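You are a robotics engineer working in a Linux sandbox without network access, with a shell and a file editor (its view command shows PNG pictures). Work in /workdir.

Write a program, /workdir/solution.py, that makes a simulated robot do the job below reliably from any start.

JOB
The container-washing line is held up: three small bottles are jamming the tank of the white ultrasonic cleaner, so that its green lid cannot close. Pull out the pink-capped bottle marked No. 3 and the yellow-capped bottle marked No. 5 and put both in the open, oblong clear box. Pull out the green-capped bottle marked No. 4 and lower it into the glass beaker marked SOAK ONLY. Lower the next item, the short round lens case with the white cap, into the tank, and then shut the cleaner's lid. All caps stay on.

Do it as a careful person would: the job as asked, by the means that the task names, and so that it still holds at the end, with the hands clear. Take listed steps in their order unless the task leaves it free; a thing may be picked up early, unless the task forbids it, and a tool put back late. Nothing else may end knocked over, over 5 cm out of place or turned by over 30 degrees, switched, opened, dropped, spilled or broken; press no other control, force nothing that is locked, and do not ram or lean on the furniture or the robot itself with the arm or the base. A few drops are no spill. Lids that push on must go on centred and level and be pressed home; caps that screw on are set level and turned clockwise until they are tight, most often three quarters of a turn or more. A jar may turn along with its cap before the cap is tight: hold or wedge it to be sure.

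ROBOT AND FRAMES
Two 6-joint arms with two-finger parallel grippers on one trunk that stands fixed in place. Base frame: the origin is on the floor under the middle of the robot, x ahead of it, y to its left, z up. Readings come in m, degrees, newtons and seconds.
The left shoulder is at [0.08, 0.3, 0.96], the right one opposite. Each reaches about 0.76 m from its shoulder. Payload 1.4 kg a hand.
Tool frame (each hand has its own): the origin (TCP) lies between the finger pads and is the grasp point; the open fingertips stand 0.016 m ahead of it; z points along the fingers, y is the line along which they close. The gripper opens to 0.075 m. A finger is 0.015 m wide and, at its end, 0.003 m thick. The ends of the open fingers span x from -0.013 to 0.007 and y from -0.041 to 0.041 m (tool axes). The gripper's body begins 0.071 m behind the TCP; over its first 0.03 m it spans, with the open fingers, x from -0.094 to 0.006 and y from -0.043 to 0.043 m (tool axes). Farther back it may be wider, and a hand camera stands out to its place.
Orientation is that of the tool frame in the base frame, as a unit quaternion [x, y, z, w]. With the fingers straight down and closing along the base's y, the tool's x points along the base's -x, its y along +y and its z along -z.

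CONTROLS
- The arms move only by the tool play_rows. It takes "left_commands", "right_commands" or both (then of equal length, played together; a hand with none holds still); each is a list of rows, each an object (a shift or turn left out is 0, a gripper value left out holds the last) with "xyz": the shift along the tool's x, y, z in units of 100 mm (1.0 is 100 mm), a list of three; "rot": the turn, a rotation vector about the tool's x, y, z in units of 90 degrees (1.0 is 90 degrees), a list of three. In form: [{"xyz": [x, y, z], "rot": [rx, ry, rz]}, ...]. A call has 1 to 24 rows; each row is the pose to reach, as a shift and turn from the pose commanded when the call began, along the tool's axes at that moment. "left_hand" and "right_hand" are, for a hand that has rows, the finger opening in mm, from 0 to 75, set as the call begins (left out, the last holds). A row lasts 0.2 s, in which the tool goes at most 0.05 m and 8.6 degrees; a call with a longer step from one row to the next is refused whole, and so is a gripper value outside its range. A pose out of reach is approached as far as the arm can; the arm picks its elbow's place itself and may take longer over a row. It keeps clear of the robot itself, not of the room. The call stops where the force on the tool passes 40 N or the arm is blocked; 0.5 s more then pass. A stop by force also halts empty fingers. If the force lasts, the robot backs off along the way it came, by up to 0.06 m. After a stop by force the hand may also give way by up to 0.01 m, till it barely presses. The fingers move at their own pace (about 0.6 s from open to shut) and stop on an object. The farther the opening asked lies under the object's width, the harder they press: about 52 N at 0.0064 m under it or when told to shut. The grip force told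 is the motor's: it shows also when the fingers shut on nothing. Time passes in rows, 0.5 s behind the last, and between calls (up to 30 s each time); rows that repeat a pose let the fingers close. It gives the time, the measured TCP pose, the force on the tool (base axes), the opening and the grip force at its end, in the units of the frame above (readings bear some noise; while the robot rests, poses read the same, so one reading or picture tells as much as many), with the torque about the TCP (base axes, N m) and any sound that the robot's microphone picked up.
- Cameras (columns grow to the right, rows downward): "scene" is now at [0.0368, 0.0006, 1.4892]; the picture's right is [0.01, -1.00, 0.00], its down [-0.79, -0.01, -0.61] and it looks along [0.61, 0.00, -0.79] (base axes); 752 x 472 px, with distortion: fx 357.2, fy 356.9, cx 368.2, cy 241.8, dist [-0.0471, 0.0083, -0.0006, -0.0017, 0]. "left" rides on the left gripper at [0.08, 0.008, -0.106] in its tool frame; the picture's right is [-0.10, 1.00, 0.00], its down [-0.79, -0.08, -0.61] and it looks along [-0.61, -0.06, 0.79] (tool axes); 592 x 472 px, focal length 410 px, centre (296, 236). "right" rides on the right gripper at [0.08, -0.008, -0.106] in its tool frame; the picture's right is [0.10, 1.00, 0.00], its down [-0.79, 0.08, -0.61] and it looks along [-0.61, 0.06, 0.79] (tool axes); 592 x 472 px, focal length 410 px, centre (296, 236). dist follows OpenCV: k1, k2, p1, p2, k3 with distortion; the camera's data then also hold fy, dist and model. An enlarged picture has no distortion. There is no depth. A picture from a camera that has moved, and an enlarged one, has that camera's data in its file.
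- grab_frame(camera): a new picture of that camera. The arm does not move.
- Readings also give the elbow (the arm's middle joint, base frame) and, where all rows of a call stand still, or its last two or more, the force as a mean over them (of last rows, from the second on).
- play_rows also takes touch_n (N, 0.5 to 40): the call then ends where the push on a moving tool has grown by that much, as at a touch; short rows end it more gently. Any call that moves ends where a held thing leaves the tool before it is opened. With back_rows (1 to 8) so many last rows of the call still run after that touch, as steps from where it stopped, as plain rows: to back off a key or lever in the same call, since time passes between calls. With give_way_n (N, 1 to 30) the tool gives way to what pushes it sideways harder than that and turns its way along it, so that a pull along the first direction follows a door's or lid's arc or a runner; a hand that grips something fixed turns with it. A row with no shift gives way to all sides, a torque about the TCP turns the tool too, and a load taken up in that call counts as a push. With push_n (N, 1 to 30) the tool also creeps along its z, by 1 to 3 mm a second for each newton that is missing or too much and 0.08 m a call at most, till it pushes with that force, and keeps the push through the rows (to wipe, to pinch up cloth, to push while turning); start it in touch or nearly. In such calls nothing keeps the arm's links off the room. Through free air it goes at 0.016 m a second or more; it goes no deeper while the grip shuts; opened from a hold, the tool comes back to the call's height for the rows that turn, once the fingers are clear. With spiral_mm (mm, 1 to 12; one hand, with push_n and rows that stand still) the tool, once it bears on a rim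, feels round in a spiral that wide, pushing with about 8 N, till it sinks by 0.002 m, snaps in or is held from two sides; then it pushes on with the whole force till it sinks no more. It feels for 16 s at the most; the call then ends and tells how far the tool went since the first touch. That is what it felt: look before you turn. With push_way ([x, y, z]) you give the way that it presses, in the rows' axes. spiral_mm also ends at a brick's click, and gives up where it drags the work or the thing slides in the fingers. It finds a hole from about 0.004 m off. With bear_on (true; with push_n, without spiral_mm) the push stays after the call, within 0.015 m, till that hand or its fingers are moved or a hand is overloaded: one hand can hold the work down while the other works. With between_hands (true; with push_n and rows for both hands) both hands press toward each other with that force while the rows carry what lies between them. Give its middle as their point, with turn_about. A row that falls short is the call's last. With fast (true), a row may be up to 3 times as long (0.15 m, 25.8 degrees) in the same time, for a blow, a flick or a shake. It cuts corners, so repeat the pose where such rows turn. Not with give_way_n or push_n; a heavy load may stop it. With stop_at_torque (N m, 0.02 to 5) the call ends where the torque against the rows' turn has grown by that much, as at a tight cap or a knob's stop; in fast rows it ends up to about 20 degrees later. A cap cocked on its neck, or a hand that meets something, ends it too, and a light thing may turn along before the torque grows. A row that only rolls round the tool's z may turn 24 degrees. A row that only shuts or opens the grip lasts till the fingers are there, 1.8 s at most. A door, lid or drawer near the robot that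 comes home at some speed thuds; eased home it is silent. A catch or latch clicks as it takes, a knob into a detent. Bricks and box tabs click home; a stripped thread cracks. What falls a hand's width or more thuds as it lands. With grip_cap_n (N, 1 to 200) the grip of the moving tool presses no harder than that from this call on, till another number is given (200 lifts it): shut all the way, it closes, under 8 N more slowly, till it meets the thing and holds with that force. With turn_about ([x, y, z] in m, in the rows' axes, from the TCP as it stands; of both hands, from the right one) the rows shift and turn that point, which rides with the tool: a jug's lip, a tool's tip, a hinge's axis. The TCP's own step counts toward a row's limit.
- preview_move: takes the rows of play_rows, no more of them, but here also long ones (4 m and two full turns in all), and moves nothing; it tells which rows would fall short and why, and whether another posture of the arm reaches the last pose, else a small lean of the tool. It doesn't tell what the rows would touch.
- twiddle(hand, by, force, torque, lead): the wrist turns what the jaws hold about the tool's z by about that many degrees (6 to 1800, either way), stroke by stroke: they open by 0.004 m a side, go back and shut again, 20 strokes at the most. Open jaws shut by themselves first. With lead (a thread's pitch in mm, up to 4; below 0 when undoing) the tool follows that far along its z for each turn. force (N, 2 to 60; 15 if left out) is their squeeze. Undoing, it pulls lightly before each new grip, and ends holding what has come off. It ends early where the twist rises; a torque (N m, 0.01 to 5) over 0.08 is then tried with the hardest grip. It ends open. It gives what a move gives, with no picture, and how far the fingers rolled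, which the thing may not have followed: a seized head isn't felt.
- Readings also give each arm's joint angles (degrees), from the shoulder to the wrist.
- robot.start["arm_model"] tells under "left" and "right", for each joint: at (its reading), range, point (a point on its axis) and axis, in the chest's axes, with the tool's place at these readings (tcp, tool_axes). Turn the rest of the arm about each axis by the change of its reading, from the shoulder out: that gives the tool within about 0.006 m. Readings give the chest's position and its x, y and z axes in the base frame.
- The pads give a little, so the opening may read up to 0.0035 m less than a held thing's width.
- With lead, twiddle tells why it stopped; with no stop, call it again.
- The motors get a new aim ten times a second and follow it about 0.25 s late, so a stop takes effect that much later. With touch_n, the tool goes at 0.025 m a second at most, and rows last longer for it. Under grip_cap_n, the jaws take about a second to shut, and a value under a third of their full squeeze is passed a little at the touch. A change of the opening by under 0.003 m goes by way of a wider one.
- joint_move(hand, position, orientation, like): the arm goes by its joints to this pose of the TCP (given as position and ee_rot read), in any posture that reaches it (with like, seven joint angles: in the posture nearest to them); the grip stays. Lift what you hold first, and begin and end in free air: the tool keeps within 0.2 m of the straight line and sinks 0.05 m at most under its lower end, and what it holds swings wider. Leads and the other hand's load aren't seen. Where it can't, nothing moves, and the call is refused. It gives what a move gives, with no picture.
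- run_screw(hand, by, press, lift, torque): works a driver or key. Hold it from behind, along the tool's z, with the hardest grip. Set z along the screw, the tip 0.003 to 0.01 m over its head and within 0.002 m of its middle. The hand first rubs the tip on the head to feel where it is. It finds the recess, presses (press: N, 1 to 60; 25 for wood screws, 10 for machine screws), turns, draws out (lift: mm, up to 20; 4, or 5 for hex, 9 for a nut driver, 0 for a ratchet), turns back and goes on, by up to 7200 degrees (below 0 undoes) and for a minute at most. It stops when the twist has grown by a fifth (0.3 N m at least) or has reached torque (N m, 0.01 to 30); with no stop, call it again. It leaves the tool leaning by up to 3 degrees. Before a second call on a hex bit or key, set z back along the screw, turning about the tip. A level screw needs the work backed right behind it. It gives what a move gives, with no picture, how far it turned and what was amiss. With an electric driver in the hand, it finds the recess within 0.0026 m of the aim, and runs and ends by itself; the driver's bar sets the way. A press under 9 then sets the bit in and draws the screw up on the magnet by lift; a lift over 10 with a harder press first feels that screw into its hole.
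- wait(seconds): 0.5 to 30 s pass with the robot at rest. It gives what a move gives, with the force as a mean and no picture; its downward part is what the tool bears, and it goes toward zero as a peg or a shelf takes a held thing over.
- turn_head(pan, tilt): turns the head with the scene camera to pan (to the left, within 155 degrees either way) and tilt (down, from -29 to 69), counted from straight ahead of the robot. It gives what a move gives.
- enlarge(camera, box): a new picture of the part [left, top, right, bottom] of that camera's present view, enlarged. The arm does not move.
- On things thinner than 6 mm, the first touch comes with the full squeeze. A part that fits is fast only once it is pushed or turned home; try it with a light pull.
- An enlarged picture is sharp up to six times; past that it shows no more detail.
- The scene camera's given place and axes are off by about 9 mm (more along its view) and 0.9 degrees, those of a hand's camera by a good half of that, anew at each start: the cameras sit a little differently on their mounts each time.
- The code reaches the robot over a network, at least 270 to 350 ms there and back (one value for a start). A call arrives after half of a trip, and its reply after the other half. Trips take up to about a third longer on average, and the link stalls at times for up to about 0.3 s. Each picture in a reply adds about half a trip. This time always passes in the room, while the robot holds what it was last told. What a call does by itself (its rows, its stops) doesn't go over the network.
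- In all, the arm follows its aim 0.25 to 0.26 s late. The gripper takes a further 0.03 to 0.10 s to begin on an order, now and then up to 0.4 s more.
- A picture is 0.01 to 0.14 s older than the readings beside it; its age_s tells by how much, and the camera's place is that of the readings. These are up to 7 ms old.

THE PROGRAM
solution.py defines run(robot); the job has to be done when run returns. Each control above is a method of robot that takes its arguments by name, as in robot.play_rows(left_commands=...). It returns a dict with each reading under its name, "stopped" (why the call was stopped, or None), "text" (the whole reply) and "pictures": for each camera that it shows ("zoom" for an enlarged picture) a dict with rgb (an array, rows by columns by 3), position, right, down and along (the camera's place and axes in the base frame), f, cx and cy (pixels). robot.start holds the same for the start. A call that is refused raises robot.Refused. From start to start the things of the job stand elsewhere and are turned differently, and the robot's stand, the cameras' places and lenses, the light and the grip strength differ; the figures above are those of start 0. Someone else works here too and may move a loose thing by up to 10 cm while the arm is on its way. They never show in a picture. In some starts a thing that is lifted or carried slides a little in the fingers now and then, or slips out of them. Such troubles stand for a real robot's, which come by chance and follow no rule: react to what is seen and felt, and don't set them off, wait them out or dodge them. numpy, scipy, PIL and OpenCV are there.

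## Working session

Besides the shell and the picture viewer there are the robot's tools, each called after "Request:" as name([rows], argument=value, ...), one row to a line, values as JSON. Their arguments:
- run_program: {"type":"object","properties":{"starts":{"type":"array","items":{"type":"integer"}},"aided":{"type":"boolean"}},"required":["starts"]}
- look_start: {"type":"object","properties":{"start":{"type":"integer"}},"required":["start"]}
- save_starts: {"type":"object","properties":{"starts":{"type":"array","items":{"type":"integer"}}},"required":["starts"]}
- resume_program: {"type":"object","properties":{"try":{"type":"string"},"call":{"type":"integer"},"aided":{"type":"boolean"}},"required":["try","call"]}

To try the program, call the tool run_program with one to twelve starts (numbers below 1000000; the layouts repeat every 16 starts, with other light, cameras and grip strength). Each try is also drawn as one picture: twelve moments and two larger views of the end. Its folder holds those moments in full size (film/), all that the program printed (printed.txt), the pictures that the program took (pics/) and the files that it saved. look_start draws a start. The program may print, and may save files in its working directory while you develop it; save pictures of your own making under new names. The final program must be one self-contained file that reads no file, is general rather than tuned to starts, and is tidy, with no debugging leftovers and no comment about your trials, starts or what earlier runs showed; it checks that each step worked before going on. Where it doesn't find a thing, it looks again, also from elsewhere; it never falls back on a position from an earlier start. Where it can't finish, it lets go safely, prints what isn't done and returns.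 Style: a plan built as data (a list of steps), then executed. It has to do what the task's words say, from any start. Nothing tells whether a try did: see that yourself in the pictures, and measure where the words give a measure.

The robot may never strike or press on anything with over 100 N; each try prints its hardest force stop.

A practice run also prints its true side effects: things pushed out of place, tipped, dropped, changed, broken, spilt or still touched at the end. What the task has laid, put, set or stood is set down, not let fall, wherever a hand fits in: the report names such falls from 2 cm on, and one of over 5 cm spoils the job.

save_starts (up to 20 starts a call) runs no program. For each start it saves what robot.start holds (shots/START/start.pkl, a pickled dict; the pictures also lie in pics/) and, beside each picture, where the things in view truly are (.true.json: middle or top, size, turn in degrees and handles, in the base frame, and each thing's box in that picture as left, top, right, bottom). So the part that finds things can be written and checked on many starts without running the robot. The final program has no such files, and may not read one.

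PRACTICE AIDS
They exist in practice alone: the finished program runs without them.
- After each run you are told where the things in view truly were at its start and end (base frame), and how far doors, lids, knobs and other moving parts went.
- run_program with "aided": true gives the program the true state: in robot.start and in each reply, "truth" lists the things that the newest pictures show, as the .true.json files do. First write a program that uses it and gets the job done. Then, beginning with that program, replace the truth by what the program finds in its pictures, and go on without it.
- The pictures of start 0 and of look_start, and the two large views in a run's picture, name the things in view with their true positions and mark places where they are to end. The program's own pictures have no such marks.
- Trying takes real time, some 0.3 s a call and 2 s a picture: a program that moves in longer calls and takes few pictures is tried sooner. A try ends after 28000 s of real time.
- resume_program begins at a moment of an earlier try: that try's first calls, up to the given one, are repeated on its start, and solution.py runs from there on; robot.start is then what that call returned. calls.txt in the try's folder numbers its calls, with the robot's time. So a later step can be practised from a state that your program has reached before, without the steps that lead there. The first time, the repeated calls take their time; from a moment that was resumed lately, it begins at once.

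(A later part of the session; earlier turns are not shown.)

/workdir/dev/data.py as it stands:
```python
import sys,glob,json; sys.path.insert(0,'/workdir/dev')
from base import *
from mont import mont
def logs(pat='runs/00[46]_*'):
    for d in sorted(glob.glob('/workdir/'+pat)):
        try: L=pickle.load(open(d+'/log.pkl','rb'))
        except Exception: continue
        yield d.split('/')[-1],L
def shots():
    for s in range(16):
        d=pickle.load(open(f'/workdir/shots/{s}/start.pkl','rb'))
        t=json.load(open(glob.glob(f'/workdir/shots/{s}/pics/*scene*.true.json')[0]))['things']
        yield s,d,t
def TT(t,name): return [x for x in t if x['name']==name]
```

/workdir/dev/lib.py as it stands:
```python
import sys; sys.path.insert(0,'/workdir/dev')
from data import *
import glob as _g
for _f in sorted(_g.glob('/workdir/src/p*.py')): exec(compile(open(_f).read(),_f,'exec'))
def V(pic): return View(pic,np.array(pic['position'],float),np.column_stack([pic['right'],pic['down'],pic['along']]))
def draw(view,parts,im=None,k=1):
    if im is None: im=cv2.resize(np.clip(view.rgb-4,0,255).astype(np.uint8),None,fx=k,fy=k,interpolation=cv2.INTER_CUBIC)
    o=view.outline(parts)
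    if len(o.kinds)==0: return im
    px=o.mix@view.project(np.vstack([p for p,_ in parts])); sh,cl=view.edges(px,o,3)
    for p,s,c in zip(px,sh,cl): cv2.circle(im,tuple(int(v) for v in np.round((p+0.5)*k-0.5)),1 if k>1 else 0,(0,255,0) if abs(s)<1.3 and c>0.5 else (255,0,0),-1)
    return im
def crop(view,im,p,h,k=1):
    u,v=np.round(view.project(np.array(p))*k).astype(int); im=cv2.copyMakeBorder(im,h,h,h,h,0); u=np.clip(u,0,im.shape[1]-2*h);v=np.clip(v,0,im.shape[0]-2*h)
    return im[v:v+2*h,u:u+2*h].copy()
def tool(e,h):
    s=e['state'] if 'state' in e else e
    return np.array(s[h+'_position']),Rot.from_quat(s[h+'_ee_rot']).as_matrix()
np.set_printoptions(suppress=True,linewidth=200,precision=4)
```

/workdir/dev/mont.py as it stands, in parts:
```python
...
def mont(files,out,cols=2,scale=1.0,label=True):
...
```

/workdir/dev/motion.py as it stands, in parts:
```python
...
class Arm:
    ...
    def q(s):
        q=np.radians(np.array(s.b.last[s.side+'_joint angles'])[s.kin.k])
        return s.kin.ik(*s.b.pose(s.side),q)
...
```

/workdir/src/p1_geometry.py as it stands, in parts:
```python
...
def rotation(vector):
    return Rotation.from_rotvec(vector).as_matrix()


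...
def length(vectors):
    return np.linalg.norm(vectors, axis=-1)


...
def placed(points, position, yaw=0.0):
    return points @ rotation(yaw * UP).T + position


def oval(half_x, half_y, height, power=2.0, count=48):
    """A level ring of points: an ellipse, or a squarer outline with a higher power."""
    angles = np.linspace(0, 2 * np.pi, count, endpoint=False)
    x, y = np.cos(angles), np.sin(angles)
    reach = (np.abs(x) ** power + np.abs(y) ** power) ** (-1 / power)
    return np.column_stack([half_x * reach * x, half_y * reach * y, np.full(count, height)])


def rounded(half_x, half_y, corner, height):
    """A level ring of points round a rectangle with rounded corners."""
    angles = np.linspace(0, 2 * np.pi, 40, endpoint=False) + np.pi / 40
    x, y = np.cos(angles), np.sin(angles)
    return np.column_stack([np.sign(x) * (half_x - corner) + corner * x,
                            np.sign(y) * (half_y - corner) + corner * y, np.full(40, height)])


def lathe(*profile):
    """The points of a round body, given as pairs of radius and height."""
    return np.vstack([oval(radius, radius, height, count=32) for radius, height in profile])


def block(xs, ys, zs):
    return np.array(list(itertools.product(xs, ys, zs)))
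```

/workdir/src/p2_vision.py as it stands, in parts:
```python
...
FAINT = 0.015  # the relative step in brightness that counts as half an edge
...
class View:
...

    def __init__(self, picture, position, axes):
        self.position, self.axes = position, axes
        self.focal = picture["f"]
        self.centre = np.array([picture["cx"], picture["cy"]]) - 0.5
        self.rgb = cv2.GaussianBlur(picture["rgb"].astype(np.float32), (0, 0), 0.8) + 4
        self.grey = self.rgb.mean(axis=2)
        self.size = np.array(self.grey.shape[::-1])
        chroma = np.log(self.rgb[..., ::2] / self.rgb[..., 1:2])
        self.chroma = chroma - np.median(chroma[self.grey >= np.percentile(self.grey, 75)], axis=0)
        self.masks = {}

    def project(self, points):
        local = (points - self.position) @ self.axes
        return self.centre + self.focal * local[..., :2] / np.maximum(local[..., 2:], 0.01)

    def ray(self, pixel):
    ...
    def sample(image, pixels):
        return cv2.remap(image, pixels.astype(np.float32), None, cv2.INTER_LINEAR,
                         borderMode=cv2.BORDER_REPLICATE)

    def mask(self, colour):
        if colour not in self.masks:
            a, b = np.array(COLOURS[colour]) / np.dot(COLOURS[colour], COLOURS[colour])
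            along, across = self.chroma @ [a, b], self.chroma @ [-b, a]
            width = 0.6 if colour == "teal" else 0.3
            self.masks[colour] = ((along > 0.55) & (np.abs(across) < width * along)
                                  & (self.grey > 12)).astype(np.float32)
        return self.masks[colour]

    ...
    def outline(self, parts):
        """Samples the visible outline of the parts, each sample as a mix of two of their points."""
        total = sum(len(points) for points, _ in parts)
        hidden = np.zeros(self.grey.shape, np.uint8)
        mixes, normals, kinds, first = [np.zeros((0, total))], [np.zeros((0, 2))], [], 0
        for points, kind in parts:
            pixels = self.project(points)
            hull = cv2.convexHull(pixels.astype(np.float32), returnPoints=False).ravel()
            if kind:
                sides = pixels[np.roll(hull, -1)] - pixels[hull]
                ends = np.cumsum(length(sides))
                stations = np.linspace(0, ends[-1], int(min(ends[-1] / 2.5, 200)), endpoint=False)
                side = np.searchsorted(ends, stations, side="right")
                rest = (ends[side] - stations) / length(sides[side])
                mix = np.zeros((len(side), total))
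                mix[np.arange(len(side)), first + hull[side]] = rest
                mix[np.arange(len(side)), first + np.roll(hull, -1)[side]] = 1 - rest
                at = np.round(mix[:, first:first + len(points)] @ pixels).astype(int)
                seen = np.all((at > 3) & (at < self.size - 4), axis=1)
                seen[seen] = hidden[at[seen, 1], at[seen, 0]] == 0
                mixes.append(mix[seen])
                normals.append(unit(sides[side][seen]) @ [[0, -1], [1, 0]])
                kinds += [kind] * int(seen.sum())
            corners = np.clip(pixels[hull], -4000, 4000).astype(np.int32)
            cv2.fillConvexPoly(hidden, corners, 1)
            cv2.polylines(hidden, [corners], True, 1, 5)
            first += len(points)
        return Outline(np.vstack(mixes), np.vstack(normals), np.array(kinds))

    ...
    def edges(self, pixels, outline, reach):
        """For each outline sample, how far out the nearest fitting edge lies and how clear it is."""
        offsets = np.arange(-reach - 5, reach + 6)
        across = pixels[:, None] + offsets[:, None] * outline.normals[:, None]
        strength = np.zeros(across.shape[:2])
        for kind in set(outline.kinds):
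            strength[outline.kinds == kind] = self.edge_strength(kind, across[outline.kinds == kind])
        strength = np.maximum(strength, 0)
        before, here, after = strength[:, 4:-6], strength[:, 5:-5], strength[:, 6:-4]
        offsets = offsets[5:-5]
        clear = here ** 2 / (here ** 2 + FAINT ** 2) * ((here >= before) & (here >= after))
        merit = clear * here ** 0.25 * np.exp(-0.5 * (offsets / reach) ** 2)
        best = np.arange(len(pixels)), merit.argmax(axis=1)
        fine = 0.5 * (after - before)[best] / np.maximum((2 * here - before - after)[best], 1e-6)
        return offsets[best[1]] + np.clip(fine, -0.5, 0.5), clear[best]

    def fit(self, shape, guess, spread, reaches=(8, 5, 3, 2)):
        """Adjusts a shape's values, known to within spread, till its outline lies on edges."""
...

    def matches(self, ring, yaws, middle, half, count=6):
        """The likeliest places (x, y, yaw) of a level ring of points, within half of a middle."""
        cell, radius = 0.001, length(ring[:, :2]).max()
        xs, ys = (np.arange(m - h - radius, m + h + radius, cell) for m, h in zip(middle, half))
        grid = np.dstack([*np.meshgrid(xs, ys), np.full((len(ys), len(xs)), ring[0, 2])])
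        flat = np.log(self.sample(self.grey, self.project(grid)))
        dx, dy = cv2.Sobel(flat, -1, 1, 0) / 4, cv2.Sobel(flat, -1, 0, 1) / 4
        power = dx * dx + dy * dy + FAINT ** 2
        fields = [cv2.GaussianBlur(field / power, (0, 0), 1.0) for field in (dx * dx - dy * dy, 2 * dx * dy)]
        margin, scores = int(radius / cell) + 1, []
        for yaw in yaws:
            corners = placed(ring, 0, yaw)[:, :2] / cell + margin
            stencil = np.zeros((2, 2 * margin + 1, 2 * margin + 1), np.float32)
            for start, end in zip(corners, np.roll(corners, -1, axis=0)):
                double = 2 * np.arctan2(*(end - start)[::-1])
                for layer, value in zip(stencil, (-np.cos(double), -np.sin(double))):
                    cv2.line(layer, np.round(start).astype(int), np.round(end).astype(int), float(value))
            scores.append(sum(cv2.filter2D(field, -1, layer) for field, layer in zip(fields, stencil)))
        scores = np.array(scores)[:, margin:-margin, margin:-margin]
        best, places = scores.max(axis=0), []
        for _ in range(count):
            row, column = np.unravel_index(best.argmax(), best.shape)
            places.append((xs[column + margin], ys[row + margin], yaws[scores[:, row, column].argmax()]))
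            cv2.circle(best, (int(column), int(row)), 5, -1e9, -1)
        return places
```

View /tmp/m.png

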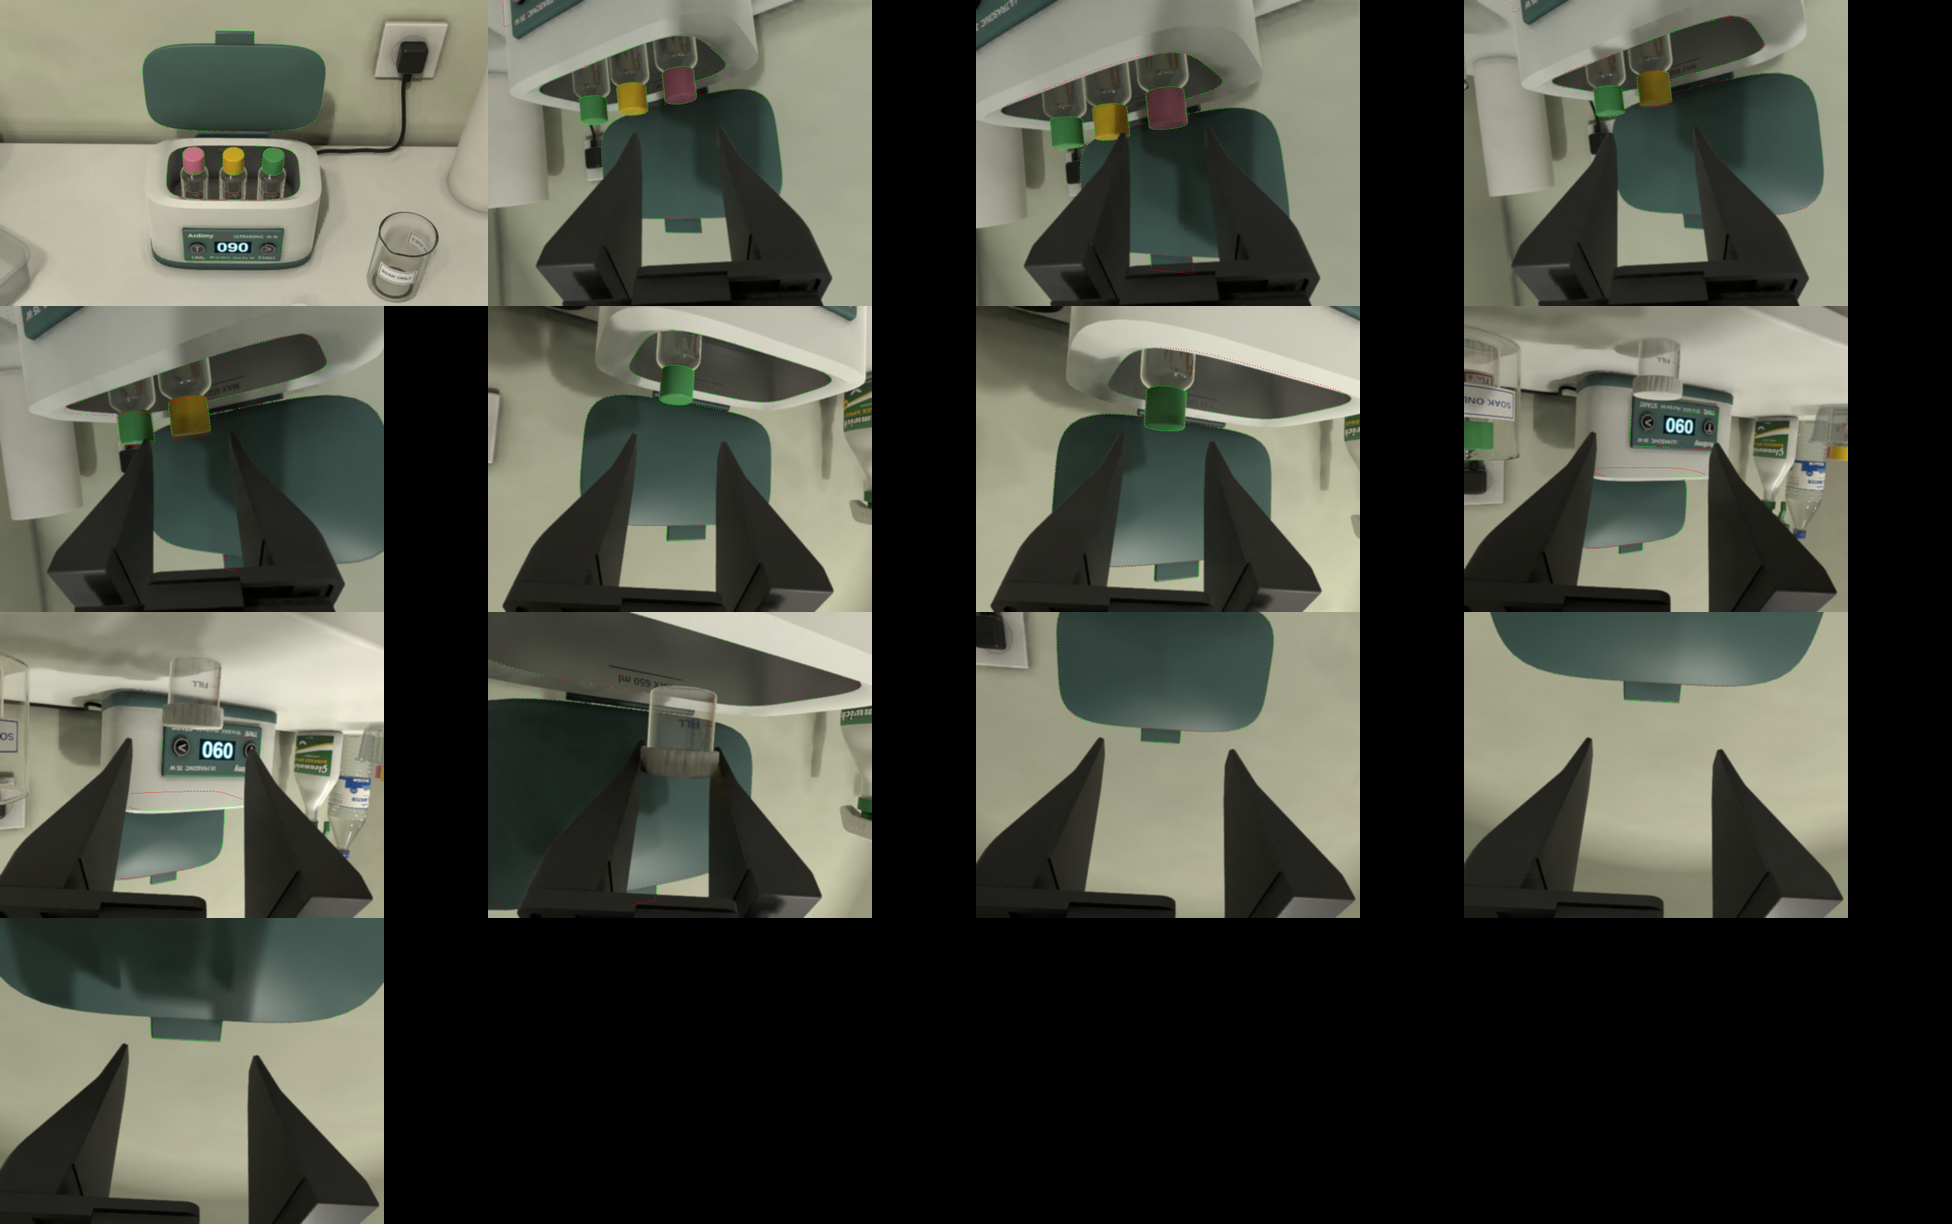

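```bash
cd /workdir; python3 - <<'E'
s=open('src/p2_vision.py').read()
s=s.replace('''    def __init__(self, picture, position, axes):
        self.position, self.axes = position, axes
''','''    def __init__(self, picture, position, axes, screens=()):
        self.position, self.axes = position, axes
''')
s=s.replace('''        self.masks = {}

''','''        self.masks = {}
        self.hidden = np.zeros(self.grey.shape, np.uint8)
        for points in screens:
            self.cover(self.hidden, points)

''',1)
s=s.replace('''    def mask(self, colour):''','''    def cover(self, image, points):
        corners = cv2.convexHull(np.clip(self.project(points), -4000, 4000).astype(np.int32))
        cv2.fillConvexPoly(image, corners, 1)
        cv2.polylines(image, [corners], True, 1, 5)

    def mask(self, colour):''')
s=s.replace("hidden = np.zeros(self.grey.shape, np.uint8)\n        mixes","hidden = self.hidden.copy()\n        mixes")
s=s.replace('''            corners = np.clip(pixels[hull], -4000, 4000).astype(np.int32)
            cv2.fillConvexPoly(hidden, corners, 1)
            cv2.polylines(hidden, [corners], True, 1, 5)
''','''            self.cover(hidden, points)
''')
s=s.replace('''    def matches(self''','''    def register(self, shape, guess, spread, pivot, sway, reaches):
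        """Like fit, but the camera may be off as well: by a shift and a turn about a pivot.

        The first six values of the result are that shift and turn; sway is how large they may be.
        """
        def swayed(values):
            turn = rotation(values[3:6])
            return [((points - pivot - values[:3]) @ turn + pivot, kind) for points, kind in shape(values[6:])]

        return self.fit(swayed, guess, np.append(sway, spread), reaches)

    def matches(self''')
open('src/p2_vision.py','w').write(s)
E
cat > /tmp/a.py <<'E'
import sys,time; sys.path.insert(0,'dev')
from lib import *
TABLE=0.8
OPENING=oval(0.0479,0.0815,0.1176,4.57)
LID=np.vstack([oval(0.0632,0.1076,-0.0021,4.58),oval(0.0616,0.106,0.0039,4.58)])-[0.0678,0,0]
TAB=block([-0.1464,-0.125],[-0.0218,0.0218],[0.0002,0.0027])
PANEL=block([-0.0718,-0.0708],[-0.0608,0.0608],[0.0323,0.0765])
def cleaner(x):
    H=lambda p:p@rotation([0,x[3],0]).T+[0.068,0,0.122]
    return [(placed(p,[x[0],x[1],TABLE],x[2]),k) for p,k in ((OPENING,'dark'),(H(LID),'teal'),(H(TAB),'teal'),(PANEL,'teal'))]
def box(x,q=(0.081,0.045,0.026,0.074,0.038,0.069,0.033,0.018)):
    return [(placed(p,[x[0],x[1],TABLE],x[2]),k) for p,k in ((rounded(q[0],q[1],q[2],0.0605),'plain'),(np.vstack([rounded(q[3],q[4],0.02,0.058),rounded(q[5],q[6],q[7],0.002)]),'dark'))]
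def beaker(x,q=(0.034,)): return [(oval(q[0],q[0],0.094)+[x[0],x[1],TABLE],'line')]
def case(x,q=(0.019,0.016,0.027,0.039)): return [(lathe((q[0],q[2]),(q[0],q[3]-0.001),(q[0]-0.001,q[3]))+[x[0],x[1],TABLE],'plain'),(lathe((q[1]-0.001,0),(q[1],0.002),(q[1],0.027))+[x[0],x[1],TABLE],'plain')]
Q={'travel box':[],'soaking beaker':[],'lens case':[]}; ims=[]
for n,L in logs('runs/007*'):
    d={e['tag']:e for e in L}; t=sum([e['truth'] for e in L],[]); t0=time.time()
    c=np.array(TT(t,'ultrasonic cleaner')[0]['centre'])-[0.002,0,0]
    v=V(d['cleaner']['pic'])
    ms=v.matches(OPENING+TABLE*UP,np.radians(np.arange(-30,31,6)),(0.62,0),(0.15,0.2),2)
    f=max((v.register(cleaner,np.r_[np.zeros(6),m,1.5],[0.1,0.1,0.3,0.3],v.position,[0.01,0.006,0.01,0.01,0.01,0.01],(20,12,8,5,3,2)) for m in ms),key=lambda f:f.quality)
    err=f.values[6:8]-c[:2]; print(n,'cleaner q %.2f'%f.quality,'err',np.round(err*1000,1),'yaw,lid',np.round(np.degrees(f.values[8:]),1),'cam',np.round(f.values[:3]*1000),np.round(np.degrees(f.values[3:6]),1),round(time.time()-t0,2))
    def W(tag):
        v=V(d[tag]['pic']); v.position=v.position+f.values[:3]; v.axes=rotation(f.values[3:6])@v.axes; return v
    for name,sh,ring,yaws,q0 in (('travel box',box,rounded(0.081,0.045,0.026,0.8605),np.radians(np.arange(0,180,4)),box.__defaults__[0]),('soaking beaker',beaker,oval(0.034,0.034,0.894),[0],beaker.__defaults__[0]),('lens case',case,oval(0.019,0.019,0.839),[0],case.__defaults__[0])):
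        t0=time.time(); F=[]
        for tag,mid in (('L',(0.58,0.27)),('R',(0.58,-0.27))):
            v=W(tag); F+=[v.fit(sh,m,[0.01,0.01,0.1],(5,3,2)) for m in v.matches(ring,yaws,mid,(0.19,0.27))]
        F.sort(key=lambda f:-f.quality); tr=(TT(t,name) or TT(t,name+' cap'))[0]; g=F[0]
        other=max(f.quality for f in F if length(f.values[:2]-tr['centre'][:2])>0.04)
        if name in d:
            v=W(name); g=v.fit(sh,g.values,[0.01,0.01,0.1]); g2=v.fit(lambda x:sh(x[:3],x[3:]),np.r_[g.values,q0],[0.01,0.01,0.1]+[0.002]*len(q0),(5,3,2,2)); Q[name].append(g2.values[3:])
            ims.append(crop(v,draw(v,sh(g2.values[:3],g2.values[3:])),np.r_[g.values[:2],0.84],200))
        print('   ',name,'q %.2f other %.2f zoom %.2f'%(F[0].quality,other,g.quality),'rel err',np.round((g.values[:2]-tr['centre'][:2]-err)*1000,1),round((np.degrees(g.values[2])-tr['yaw']+90)%180-90,1),round(time.time()-t0,2))
for k in Q: print(k,np.median(Q[k],0),np.std(Q[k],0))
mont(ims[:12],'/tmp/m.png',4,1)
E
python3 /tmp/a.py
```

```text
007_start100 cleaner q 0.29 err [-48.3 -36. ] yaw,lid [-0.2 85.9] cam [-0.  0. 30.] [-0.1 -1.6  0. ] 0.24
    travel box q 0.70 other 0.70 zoom 0.31 rel err [ 152.7 -173.4] -73.9 1.78
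    soaking beaker q 0.33 other 0.33 zoom 0.30 rel err [ 95.4 -11. ] -30.0 0.13
    lens case q 0.60 other 0.60 zoom 0.53 rel err [90.1 11.5] -90.0 0.14
007_start101 cleaner q 0.85 err [-2.7 -0.9] yaw,lid [-0.4 88.2] cam [ 0.  0. -4.] [ 0.2 -0.   0. ] 0.22
    travel box q 0.81 other 0.58 zoom 0.59 rel err [0.6 0.1] 0.0 1.78
    soaking beaker q 0.65 other 0.30 zoom 0.54 rel err [-0.7  3.1] -80.0 0.13
    lens case q 0.89 other 0.62 zoom 0.64 rel err [0.1 1.1] -90.0 0.14
007_start102 cleaner q 0.84 err [-7.7  3.7] yaw,lid [ 0. 88.] cam [ 0.  0. -4.] [-0.4  0.2  0. ] 0.23
    travel box q 0.71 other 0.55 zoom 0.65 rel err [-2.4 -2. ] 1.0 1.85
    soaking beaker q 0.66 other 0.28 zoom 0.51 rel err [ 0.8 -0.4] 41.0 0.14
    lens case q 0.87 other 0.65 zoom 0.74 rel err [0.6 0. ] -90.0 0.15
007_start103 cleaner q 0.87 err [-8.   5.2] yaw,lid [-0.1 88.2] cam [  0.  -0. -10.] [ 0.6  0.1 -0. ] 0.22
    travel box q 0.85 other 0.39 zoom 0.75 rel err [-2.  -0.9] -0.6 1.79
    soaking beaker q 0.69 other 0.24 zoom 0.50 rel err [-2.9  0.7] -2.0 0.13
    lens case q 0.90 other 0.74 zoom 0.87 rel err [-0.   0.6] -90.0 0.14
007_start96 cleaner q 0.87 err [-6.4  0.4] yaw,lid [ 0.2 88.2] cam [ 0.  0. -8.] [-0.1  0.2  0. ] 0.21
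    travel box q 0.86 other 0.47 zoom 0.66 rel err [-2.8 -1.8] 0.8 1.7
    soaking beaker q 0.65 other 0.25 zoom 0.52 rel err [1.1 2.4] -70.0 0.13
    lens case q 0.87 other 0.61 zoom 0.76 rel err [ 0.1 -0.4] -90.0 0.14
007_start97 cleaner q 0.85 err [ 12.6 -23.3] yaw,lid [-0.7 88.2] cam [-0. -0.  6.] [0.7 0.2 0. ] 0.21
    travel box q 0.83 other 0.57 zoom 0.66 rel err [ 2.  -0.1] -0.1 1.76
    soaking beaker q 0.62 other 0.21 zoom 0.54 rel err [-3.5  2.9] 87.0 0.13
    lens case q 0.86 other 0.60 zoom 0.70 rel err [-1.2  2.7] -90.0 0.14
007_start98 cleaner q 0.85 err [ 4.5 -5. ] yaw,lid [-0.5 88.1] cam [0. 0. 9.] [0.7 0.5 0. ] 0.21
    travel box q 0.73 other 0.53 zoom 0.48 rel err [0.5 0.2] -0.6 1.71
    soaking beaker q 0.68 other 0.34 zoom 0.51 rel err [-0.8  2.4] -44.0 0.13
    lens case q 0.85 other 0.65 zoom 0.71 rel err [-0.2  0.7] -90.0 0.14
007_start99 cleaner q 0.92 err [-5.2 13. ] yaw,lid [ 0.4 88.3] cam [ 0.  0. -5.] [-0.4  0.1  0. ] 0.21
    travel box q 0.64 other 0.47 zoom 0.65 rel err [-3.1 -1. ] 0.6 1.74
    soaking beaker q 0.73 other 0.25 zoom 0.50 rel err [1.7 1.4] -76.0 0.13
    lens case q 0.92 other 0.67 zoom 0.74 rel err [ 1.  -0.7] -90.0 0.13
travel box [0.0813 0.0455 0.0267 0.0744 0.0384 0.0699 0.0341 0.0183] [0.0003 0.0002 0.0004 0.0008 0.0007 0.0008 0.001  0.0008]
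soaking beaker [0.0349] [0.001]
lens case [0.0188 0.0158 0.028  0.0398] [0.0006 0.0006 0.0005 0.0006]
```

```bash
cd /workdir; python3 - <<'E'
s=open('src/p2_vision.py').read()
old=s[s.index("        offsets = offsets[5:-5]"):s.index("        merit =")]
new='''        offsets, across = offsets[5:-5], across[:, 5:-5]
        tangents = (outline.normals @ [[0, 1], [-1, 0]])[:, None]
        askew = np.log(self.sample(self.grey, across + tangents) / self.sample(self.grey, across - tangents))
        clear = here ** 2 / (here ** 2 + FAINT ** 2 + 6 * askew ** 2) * ((here >= before) & (here >= after))
'''
s=s.replace(old,new)
open('src/p2_vision.py','w').write(s)
s=open('/tmp/a.py').read()
s=s.replace("(0.15,0.2),2)","(0.15,0.2),6)").replace("if name in d:","if name in d and 1:").replace("v=W(name); g=v.fit(sh,g.values,[0.01,0.01,0.1]);","v=W('L' if name=='travel box' else 'R'); g=v.fit(sh,g.values,[0.01,0.01,0.1]);").replace("0.84],200))","0.84],130))")
s=s.replace("other=max(f.quality for f in F if length(f.values[:2]-tr['centre'][:2])>0.04)","of=max((f for f in F if length(f.values[:2]-tr['centre'][:2])>0.05),key=lambda f:f.quality); other=of.quality; print(np.round(of.values[:2]-c[:2],2),end='')")
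s=s.replace("mont(ims[:12],'/tmp/m.png',4,1)","mont(ims[:24],'/tmp/m.png',6,1.2)")
open('/tmp/a.py','w').write(s)
E
python3 /tmp/a.py
```

```text
007_start100 cleaner q 0.82 err [-16.7 -16.5] yaw,lid [-1.3 88.2] cam [  0.   0. -12.] [0.1 0.7 0. ] 0.31
[-0.08  0.  ]    travel box q 0.76 other 0.54 zoom 0.76 rel err [3.5 1.9] -0.8 1.75
[0.02 0.03]    soaking beaker q 0.28 other 0.14 zoom 0.29 rel err [-8.5  1. ] -30.0 0.13
[0.06 0.03]    lens case q 0.76 other 0.47 zoom 0.76 rel err [-1.9  3.8] -90.0 0.14
007_start101 cleaner q 0.83 err [-3.7 -1. ] yaw,lid [-0.4 88.3] cam [ 0. -0. -2.] [ 0.1  0.1 -0. ] 0.29
[-0.05 -0.02]    travel box q 0.76 other 0.49 zoom 0.76 rel err [1.1 0.2] -0.0 1.72
[-0.1   0.07]    soaking beaker q 0.31 other 0.13 zoom 0.29 rel err [-0.7  2.9] -80.0 0.12
[-0.18 -0.19]    lens case q 0.65 other 0.50 zoom 0.66 rel err [-0.1  0.8] -90.0 0.13
007_start102 cleaner q 0.79 err [-7.6  3.6] yaw,lid [ 0. 88.] cam [ 0.  0. -4.] [-0.4  0.2  0. ] 0.28
[-0.06 -0.02]    travel box q 0.66 other 0.50 zoom 0.63 rel err [-1.9 -0.9] 1.1 1.7
[-0.1   0.06]    soaking beaker q 0.31 other 0.16 zoom 0.31 rel err [ 0.9 -0.4] 41.0 0.13
[ 0.11 -0.06]    lens case q 0.67 other 0.41 zoom 0.67 rel err [0.2 0.1] -90.0 0.14
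007_start103 cleaner q 0.80 err [-16.9   5.1] yaw,lid [-0.1 89. ] cam [ 0.  0. -0.] [ 0.6  1.  -0. ] 0.28
[-0.08  0.02]    travel box q 0.64 other 0.39 zoom 0.64 rel err [-0.8 -0.4] -0.3 1.71
[0.02 0.05]    soaking beaker q 0.31 other 0.12 zoom 0.32 rel err [-1.1 -0.8] -2.0 0.13
[0.09 0.07]    lens case q 0.71 other 0.43 zoom 0.72 rel err [0.3 0.3] -90.0 0.13
007_start96 cleaner q 0.79 err [-10.1   0.3] yaw,lid [ 0.2 88.6] cam [ 0.  0. -4.] [-0.2  0.6 -0. ] 0.28
[-0.07 -0.02]    travel box q 0.72 other 0.36 zoom 0.73 rel err [-1.5 -1.3] 0.3 1.72
[-0.1   0.06]    soaking beaker q 0.30 other 0.12 zoom 0.34 rel err [2.2 1.5] -70.0 0.12
[-0.05 -0.23]    lens case q 0.74 other 0.47 zoom 0.73 rel err [ 0.1 -0.6] -90.0 0.13
007_start97 cleaner q 0.82 err [ 13.6 -23.3] yaw,lid [-0.7 88.1] cam [-0. -0.  4.] [0.7 0.1 0. ] 0.29
[-0.04 -0.04]    travel box q 0.76 other 0.52 zoom 0.76 rel err [ 1.9 -0.2] -0.5 1.74
[-0.15  0.42]    soaking beaker q 0.28 other 0.12 zoom 0.27 rel err [-3.7  2.8] 87.0 0.13
[-0.05 -0.2 ]    lens case q 0.69 other 0.45 zoom 0.68 rel err [-1.6  2.7] -90.0 0.14
007_start98 cleaner q 0.81 err [ 4.6 -5.1] yaw,lid [-0.5 88.1] cam [ 0. -0.  9.] [ 0.7  0.5 -0. ] 0.29
[-0.05 -0.02]    travel box q 0.71 other 0.47 zoom 0.71 rel err [0.9 0.1] -0.9 1.74
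[-0.09  0.06]    soaking beaker q 0.35 other 0.18 zoom 0.31 rel err [-0.8  2.5] -44.0 0.13
[-0.15 -0.18]    lens case q 0.67 other 0.48 zoom 0.67 rel err [-0.6  1.4] -90.0 0.13
007_start99 cleaner q 0.87 err [-6. 13.] yaw,lid [ 0.4 88.4] cam [ 0. -0. -4.] [-0.4  0.2 -0. ] 0.28
[-0.06  0.03]    travel box q 0.60 other 0.41 zoom 0.60 rel err [-2.1 -0.6] 0.4 1.66
[-0.1   0.07]    soaking beaker q 0.34 other 0.14 zoom 0.29 rel err [1.8 1.1] -76.0 0.12
[-0.18 -0.17]    lens case q 0.75 other 0.50 zoom 0.75 rel err [ 0.7 -0.6] -90.0 0.13
travel box [0.0811 0.0453 0.0263 0.0747 0.0387 0.0707 0.0352 0.0184] [0.0003 0.0003 0.0004 0.0005 0.0003 0.0004 0.0005 0.0001]
soaking beaker [0.0347] [0.0001]
lens case [0.0187 0.0163 0.0271 0.0391] [0.0001 0.0004 0.0002 0.0002]
```

```bash
cd /workdir; python3 - <<'E'
import sys; sys.path.insert(0,'dev')
from lib import *
im=np.full((4*330,4*480,3),255,np.uint8); LAY=[]
for s,d,t in shots():
    g=lambda n:(TT(t,n) or [None])[0]
    c=np.array(g('ultrasonic cleaner')['centre'])-[0.002,0,0]; b=g('travel box'); k=g('soaking beaker')
    LAY.append((c[:2],b and (*b['centre'][:2],b['yaw']),k and k['centre'][:2])); print(s,np.round(c[:2],2),LAY[-1][1:])
    o=np.array([(s%4)*480+250,(s//4)*330+300]); P=lambda p:(o+np.c_[-p[:,1]*420,-(p[:,0]-0.2)*420]).astype(np.int32)
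    def poly(p,col=(0,0,0)): cv2.polylines(im,[P(p)],True,col,1)
    poly(rounded(0.069,0.107,0.04,0)+c); poly(oval(.019,.019,0)+c+[-0.16,-0.08,0]); poly(oval(.031,.031,0)+c+[-0.13,-0.37,0],(255,0,0)); poly(oval(.056,.056,0)+c+[0.1,-0.37,0]); poly(oval(.03,.04,0)+c+[0.1,0.38,0],(0,150,0)); poly(oval(.045,.045,0)+c+[0.1,0.51,0],(0,0,255));poly(rounded(.03,.045,0.005,0)+c+[-0.13,0.5,0],(0,150,0))
    poly(rounded(0.2,0.56,0.001,0)+c+[0,0.05,0],(180,180,180))
    if b: poly(placed(rounded(0.081,0.045,0.026,0),b['centre'],np.radians(b['yaw'])),(0,0,255))
    if k: poly(oval(.035,.035,0)+k['centre'],(200,0,200))
    cv2.putText(im,str(s),tuple(o+[-220,-270]),0,0.7,(0,0,0))
pickle.dump(LAY,open('dev/layouts.pkl','wb')); mont([im],'/tmp/m.png',1,0.8)
E
```

```text
0 [0.6  0.04] ((0.493, 0.336, 35.0), [0.588, -0.207])
1 [0.6  0.04] ((0.536, 0.298, -66.0), [0.564, -0.152])
2 [ 0.65 -0.06] ((0.506, 0.2, -109.0), [0.521, -0.248])
3 [0.65 0.04] ((0.556, 0.274, 14.0), [0.495, -0.147])
4 [ 0.6  -0.01] ((0.502, 0.19, 160.0), [0.539, -0.266])
5 [ 0.65 -0.06] ((0.559, 0.214, -16.0), [0.495, -0.259])
6 [ 0.65 -0.01] ((0.578, 0.32, 56.0), [0.57, -0.218])
7 [ 0.6  -0.01] ((0.573, 0.305, -89.0), [0.419, -0.245])
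8 [ 0.65 -0.06] ((0.548, 0.231, -94.0), [0.629, -0.258])
9 [ 0.65 -0.01] ((0.573, 0.221, 134.0), [0.597, -0.255])
10 [ 0.65 -0.01] ((0.646, 0.198, 4.0), [0.474, -0.256])
11 [ 0.65 -0.01] ((0.689, 0.256, 169.0), [0.482, -0.194])
12 [ 0.65 -0.01] ((0.604, 0.274, 73.0), [0.516, -0.265])
13 [ 0.65 -0.06] ((0.634, 0.164, -97.0), [0.464, -0.223])
14 [ 0.65 -0.01] ((0.525, 0.196, -150.0), [0.62, -0.34])
15 [0.65 0.04] ((0.487, 0.395, -173.0), [0.496, -0.182])
```

View /tmp/m.png

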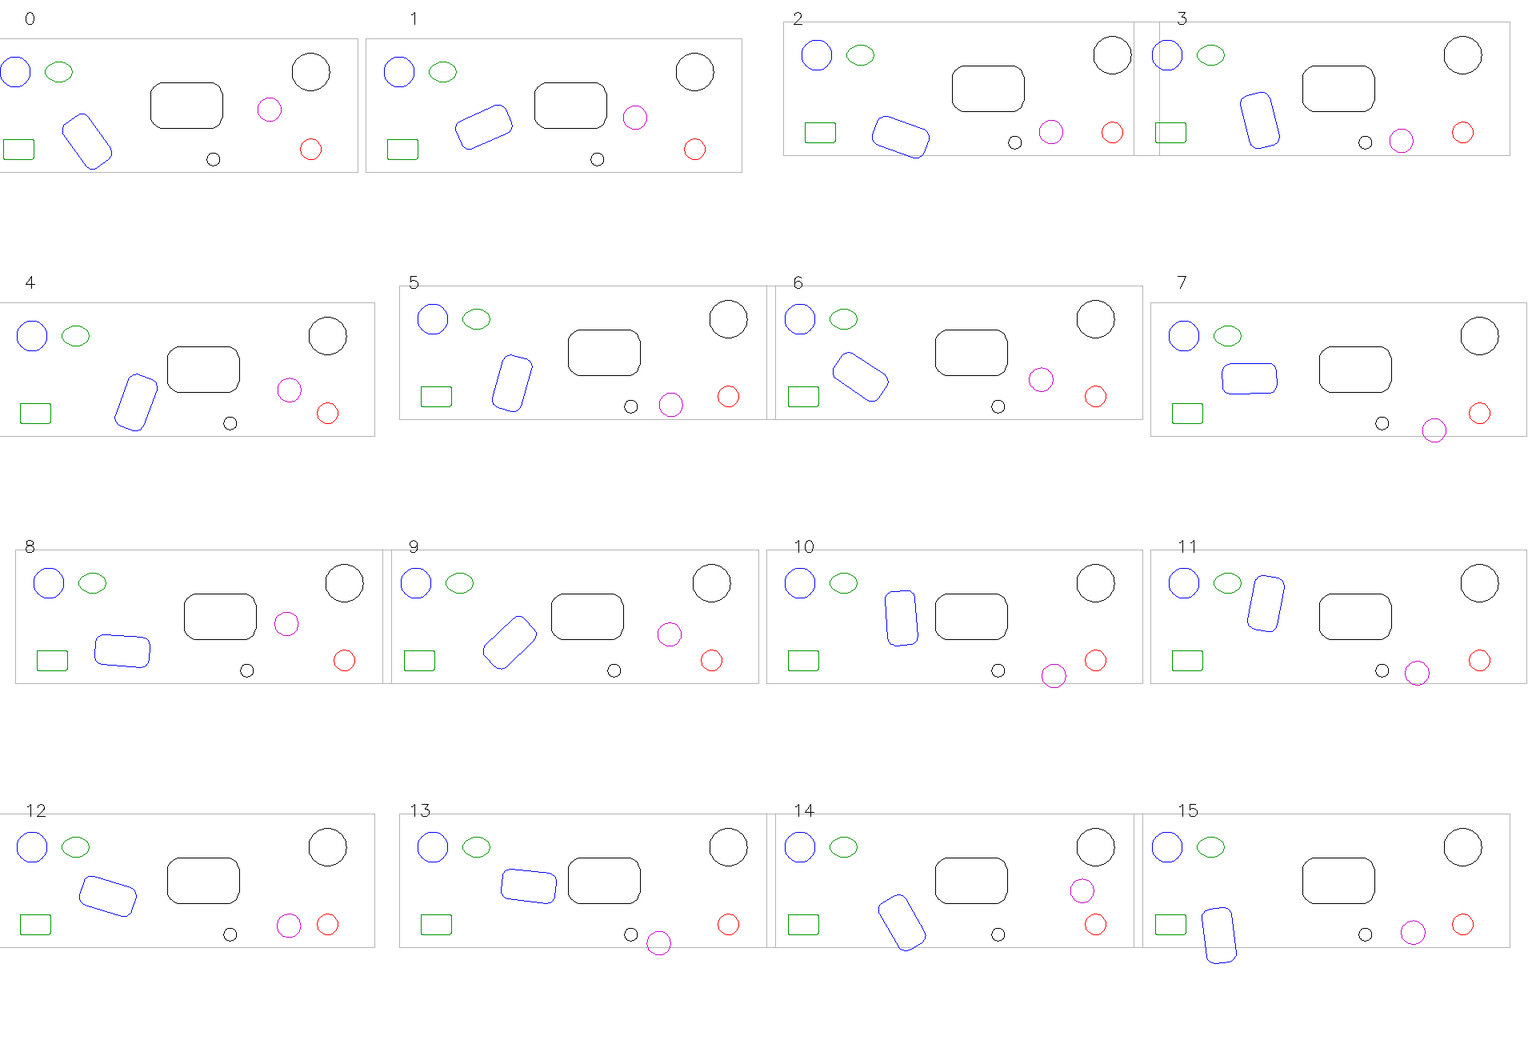

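```bash
cd /workdir; python3 - <<'E'
import sys; sys.path.insert(0,'dev')
from lib import *
d=pickle.load(open('shots/0/start.pkl','rb'))
for h in ('left','right'):
    for k,v in d['arm_model'][h].items(): print(h,k,v)
print(d['text'][:1500]); print([k for k in d])
E
grep -h -i "stop" runs/00[456]*/printed.txt | head
```

```text
left at [0.33, 26.73, 0.0, 93.18, 60.16, 90.36, -0.23]
left range [[-148.0, 173.0], [-88.0, 118.0], [0.0, 0.0], [2.0, 175.0], [-88.0, 88.0], [2.0, 178.0], [-118.0, 118.0]]
left point [[0.06, 0.3, -0.0409], [0.08, 0.2999, 0.0], [0.08, 0.2999, 0.0], [0.1987, 0.2992, 0.2358], [0.441, 0.2978, 0.1656], [0.4804, 0.2976, 0.0916], [0.4409, 0.298, 0.0563]]
left axis [[0.0, 0.0, -1.0], [0.0058, 1.0, 0.0], [0.0, 0.0, 0.0], [0.0058, 1.0, 0.0], [0.0058, 1.0, 0.0], [1.0, -0.0058, -0.0013], [0.0013, -0.0063, 1.0]]
left slides [False, False, False, False, False, False, False]
left tcp [0.3967, 0.2993, -0.0746]
left tool_axes [[-1.0, 0.0097, 0.0013], [0.0097, 0.9999, 0.0063], [-0.0013, 0.0063, -1.0]]
right at [-0.23, 26.76, 0.0, 93.29, 59.61, 90.37, -0.32]
right range [[-148.0, 173.0], [-88.0, 118.0], [0.0, 0.0], [2.0, 175.0], [-88.0, 88.0], [2.0, 178.0], [-118.0, 118.0]]
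right point [[0.06, -0.3, -0.0409], [0.08, -0.3001, 0.0], [0.08, -0.3001, 0.0], [0.1989, -0.3005, 0.2357], [0.441, -0.3015, 0.165], [0.4809, -0.3017, 0.0912], [0.4416, -0.3018, 0.0557]]
right axis [[0.0, 0.0, 1.0], [0.0041, 1.0, 0.0], [0.0, 0.0, 0.0], [0.0041, 1.0, 0.0], [0.0041, 1.0, 0.0], [-1.0, 0.0041, -0.0058], [0.0058, -0.0065, -1.0]]
right slides [False, False, False, False, False, False, False]
right tcp [0.3984, -0.3027, -0.0756]
right tool_axes [[-1.0, -0.0015, -0.0058], [-0.0015, 1.0, -0.0065], [0.0058, -0.0065, -1.0]]
time: 0.0
left_position: [0.3967, 0.2992, 0.8853]
left_ee_rot: [0.005, 1.0, 0.003, -0.001]
left_contact_force: [-1.1, -0.3, -0.4]
left_wrist_torque: [0.01, 0.02, 0.04]
left_width: 0.0749
left_finger_force: 0.0
left_joint angles: [0.3, 26.7, 0.0, 93.2, 60.2, 90.4, -0.2]
left_elbow: [0.2012, 0.299, 1.1939]
right_position: [0.3985, -0.3028, 0.8845]
right_ee_rot: [-0.001, 1.0, -0.004, 0.003]
right_contact_force: [-0.3, 0.3, -1.0]
right_wrist_torque: [-0.02, 0.0, -0.01]
right_width: 0.0751
right_finger_force: 0.0
right_joint angles: [-0.2, 26.8, 0.0, 93.3, 59.6, 90.4, -0.3]
right_elbow: [0.1991, -0.2983, 1.1978]
chest position: [-0.0002, 0.0001, 0.96]
chest axes: [[1.0, 0.0, 0.0], [0.0, 1.0, 0.0], [0.0, 0.0, 1.0]]
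head pan, tilt: [0.4, 52.2]
['stopped', 'text', 'time', 'left_position', 'left_ee_rot', 'left_contact_force', 'left_wrist_torque', 'left_width', 'left_finger_force', 'left_joint angles', 'left_elbow', 'right_position', 'right_ee_rot', 'right_contact_force', 'right_wrist_torque', 'right_width', 'right_finger_force', 'right_joint angles', 'right_elbow', 'chest position', 'chest axes', 'head pan, tilt', 'pictures', 'arm_model']
left t 34.8 aim [0.5176 0.3532 0.87  ] err mm [-0.5 -0.8  6.3] rot [-0.1  0.3 -0. ] F [-1.8, -1.0, -1.1] w 0.0252 51.8 stopped in row 10 (left hand): the force on the tool changed by as much as was asked; the commanded pose now lies on the row's line, as far along as the tool got []
left t 64.3 aim [0.4684 0.3188 0.87  ] err mm [4.  2.3 4.7] rot [ 0.3 -1.4  0. ] F [1.0, -0.2, 0.5] w 0.0252 51.4 stopped in row 10 (left hand): the force on the tool changed by as much as was asked; the commanded pose now lies on the row's line, as far along as the tool got []
right t 94.7 aim [ 0.5929 -0.2061  0.871 ] err mm [ 3.2  0.8 33.6] rot [ 0.3 -0.1  0.2] F [-4.1, -0.6, -1.3] w 0.0327 52.0 stopped in row 3 (right hand): the force on the tool changed by as much as was asked; the commanded pose now lies on the row's line, as far along as the tool got []
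left t 126.6 aim [0.608 0.04  0.889] err mm [-1.5  0.1 19.3] rot [0.3 1.  0. ] F [-2.6, 1.7, -1.1] w 0.0363 51.9 stopped in row 2 (left hand): the force on the tool changed by as much as was asked; the commanded pose now lies on the row's line, as far along as the tool got []
left t 35.0 aim [0.5158 0.2284 0.87  ] err mm [ 7.2 -0.6 10.4] rot [-0.4 -2.  -0.1] F [0.3, -0.5, 0.1] w 0.025 52.3 stopped in row 11 (left hand): the force on the tool changed by as much as was asked; the commanded pose now lies on the row's line, as far along as the tool got []
right t 93.5 aim [ 0.526  -0.2474  0.871 ] err mm [ 2.7  0.9 20. ] rot [ 0.  -0.4 -0. ] F [-0.3, 0.2, -0.5] w 0.0249 52.6 stopped in row 6 (right hand): the force on the tool changed by as much as was asked; the commanded pose now lies on the row's line, as far along as the tool got []
right t 118.4 aim [ 0.658 -0.06   0.889] err mm [-5.7 -2.5 10.8] rot [-1.1  2.5 -0.1] F [-3.6, -1.1, 0.4] w 0.0365 51.6 stopped in row 2 (right hand): the force on the tool changed by as much as was asked; the commanded pose now lies on the row's line, as far along as the tool got []
```

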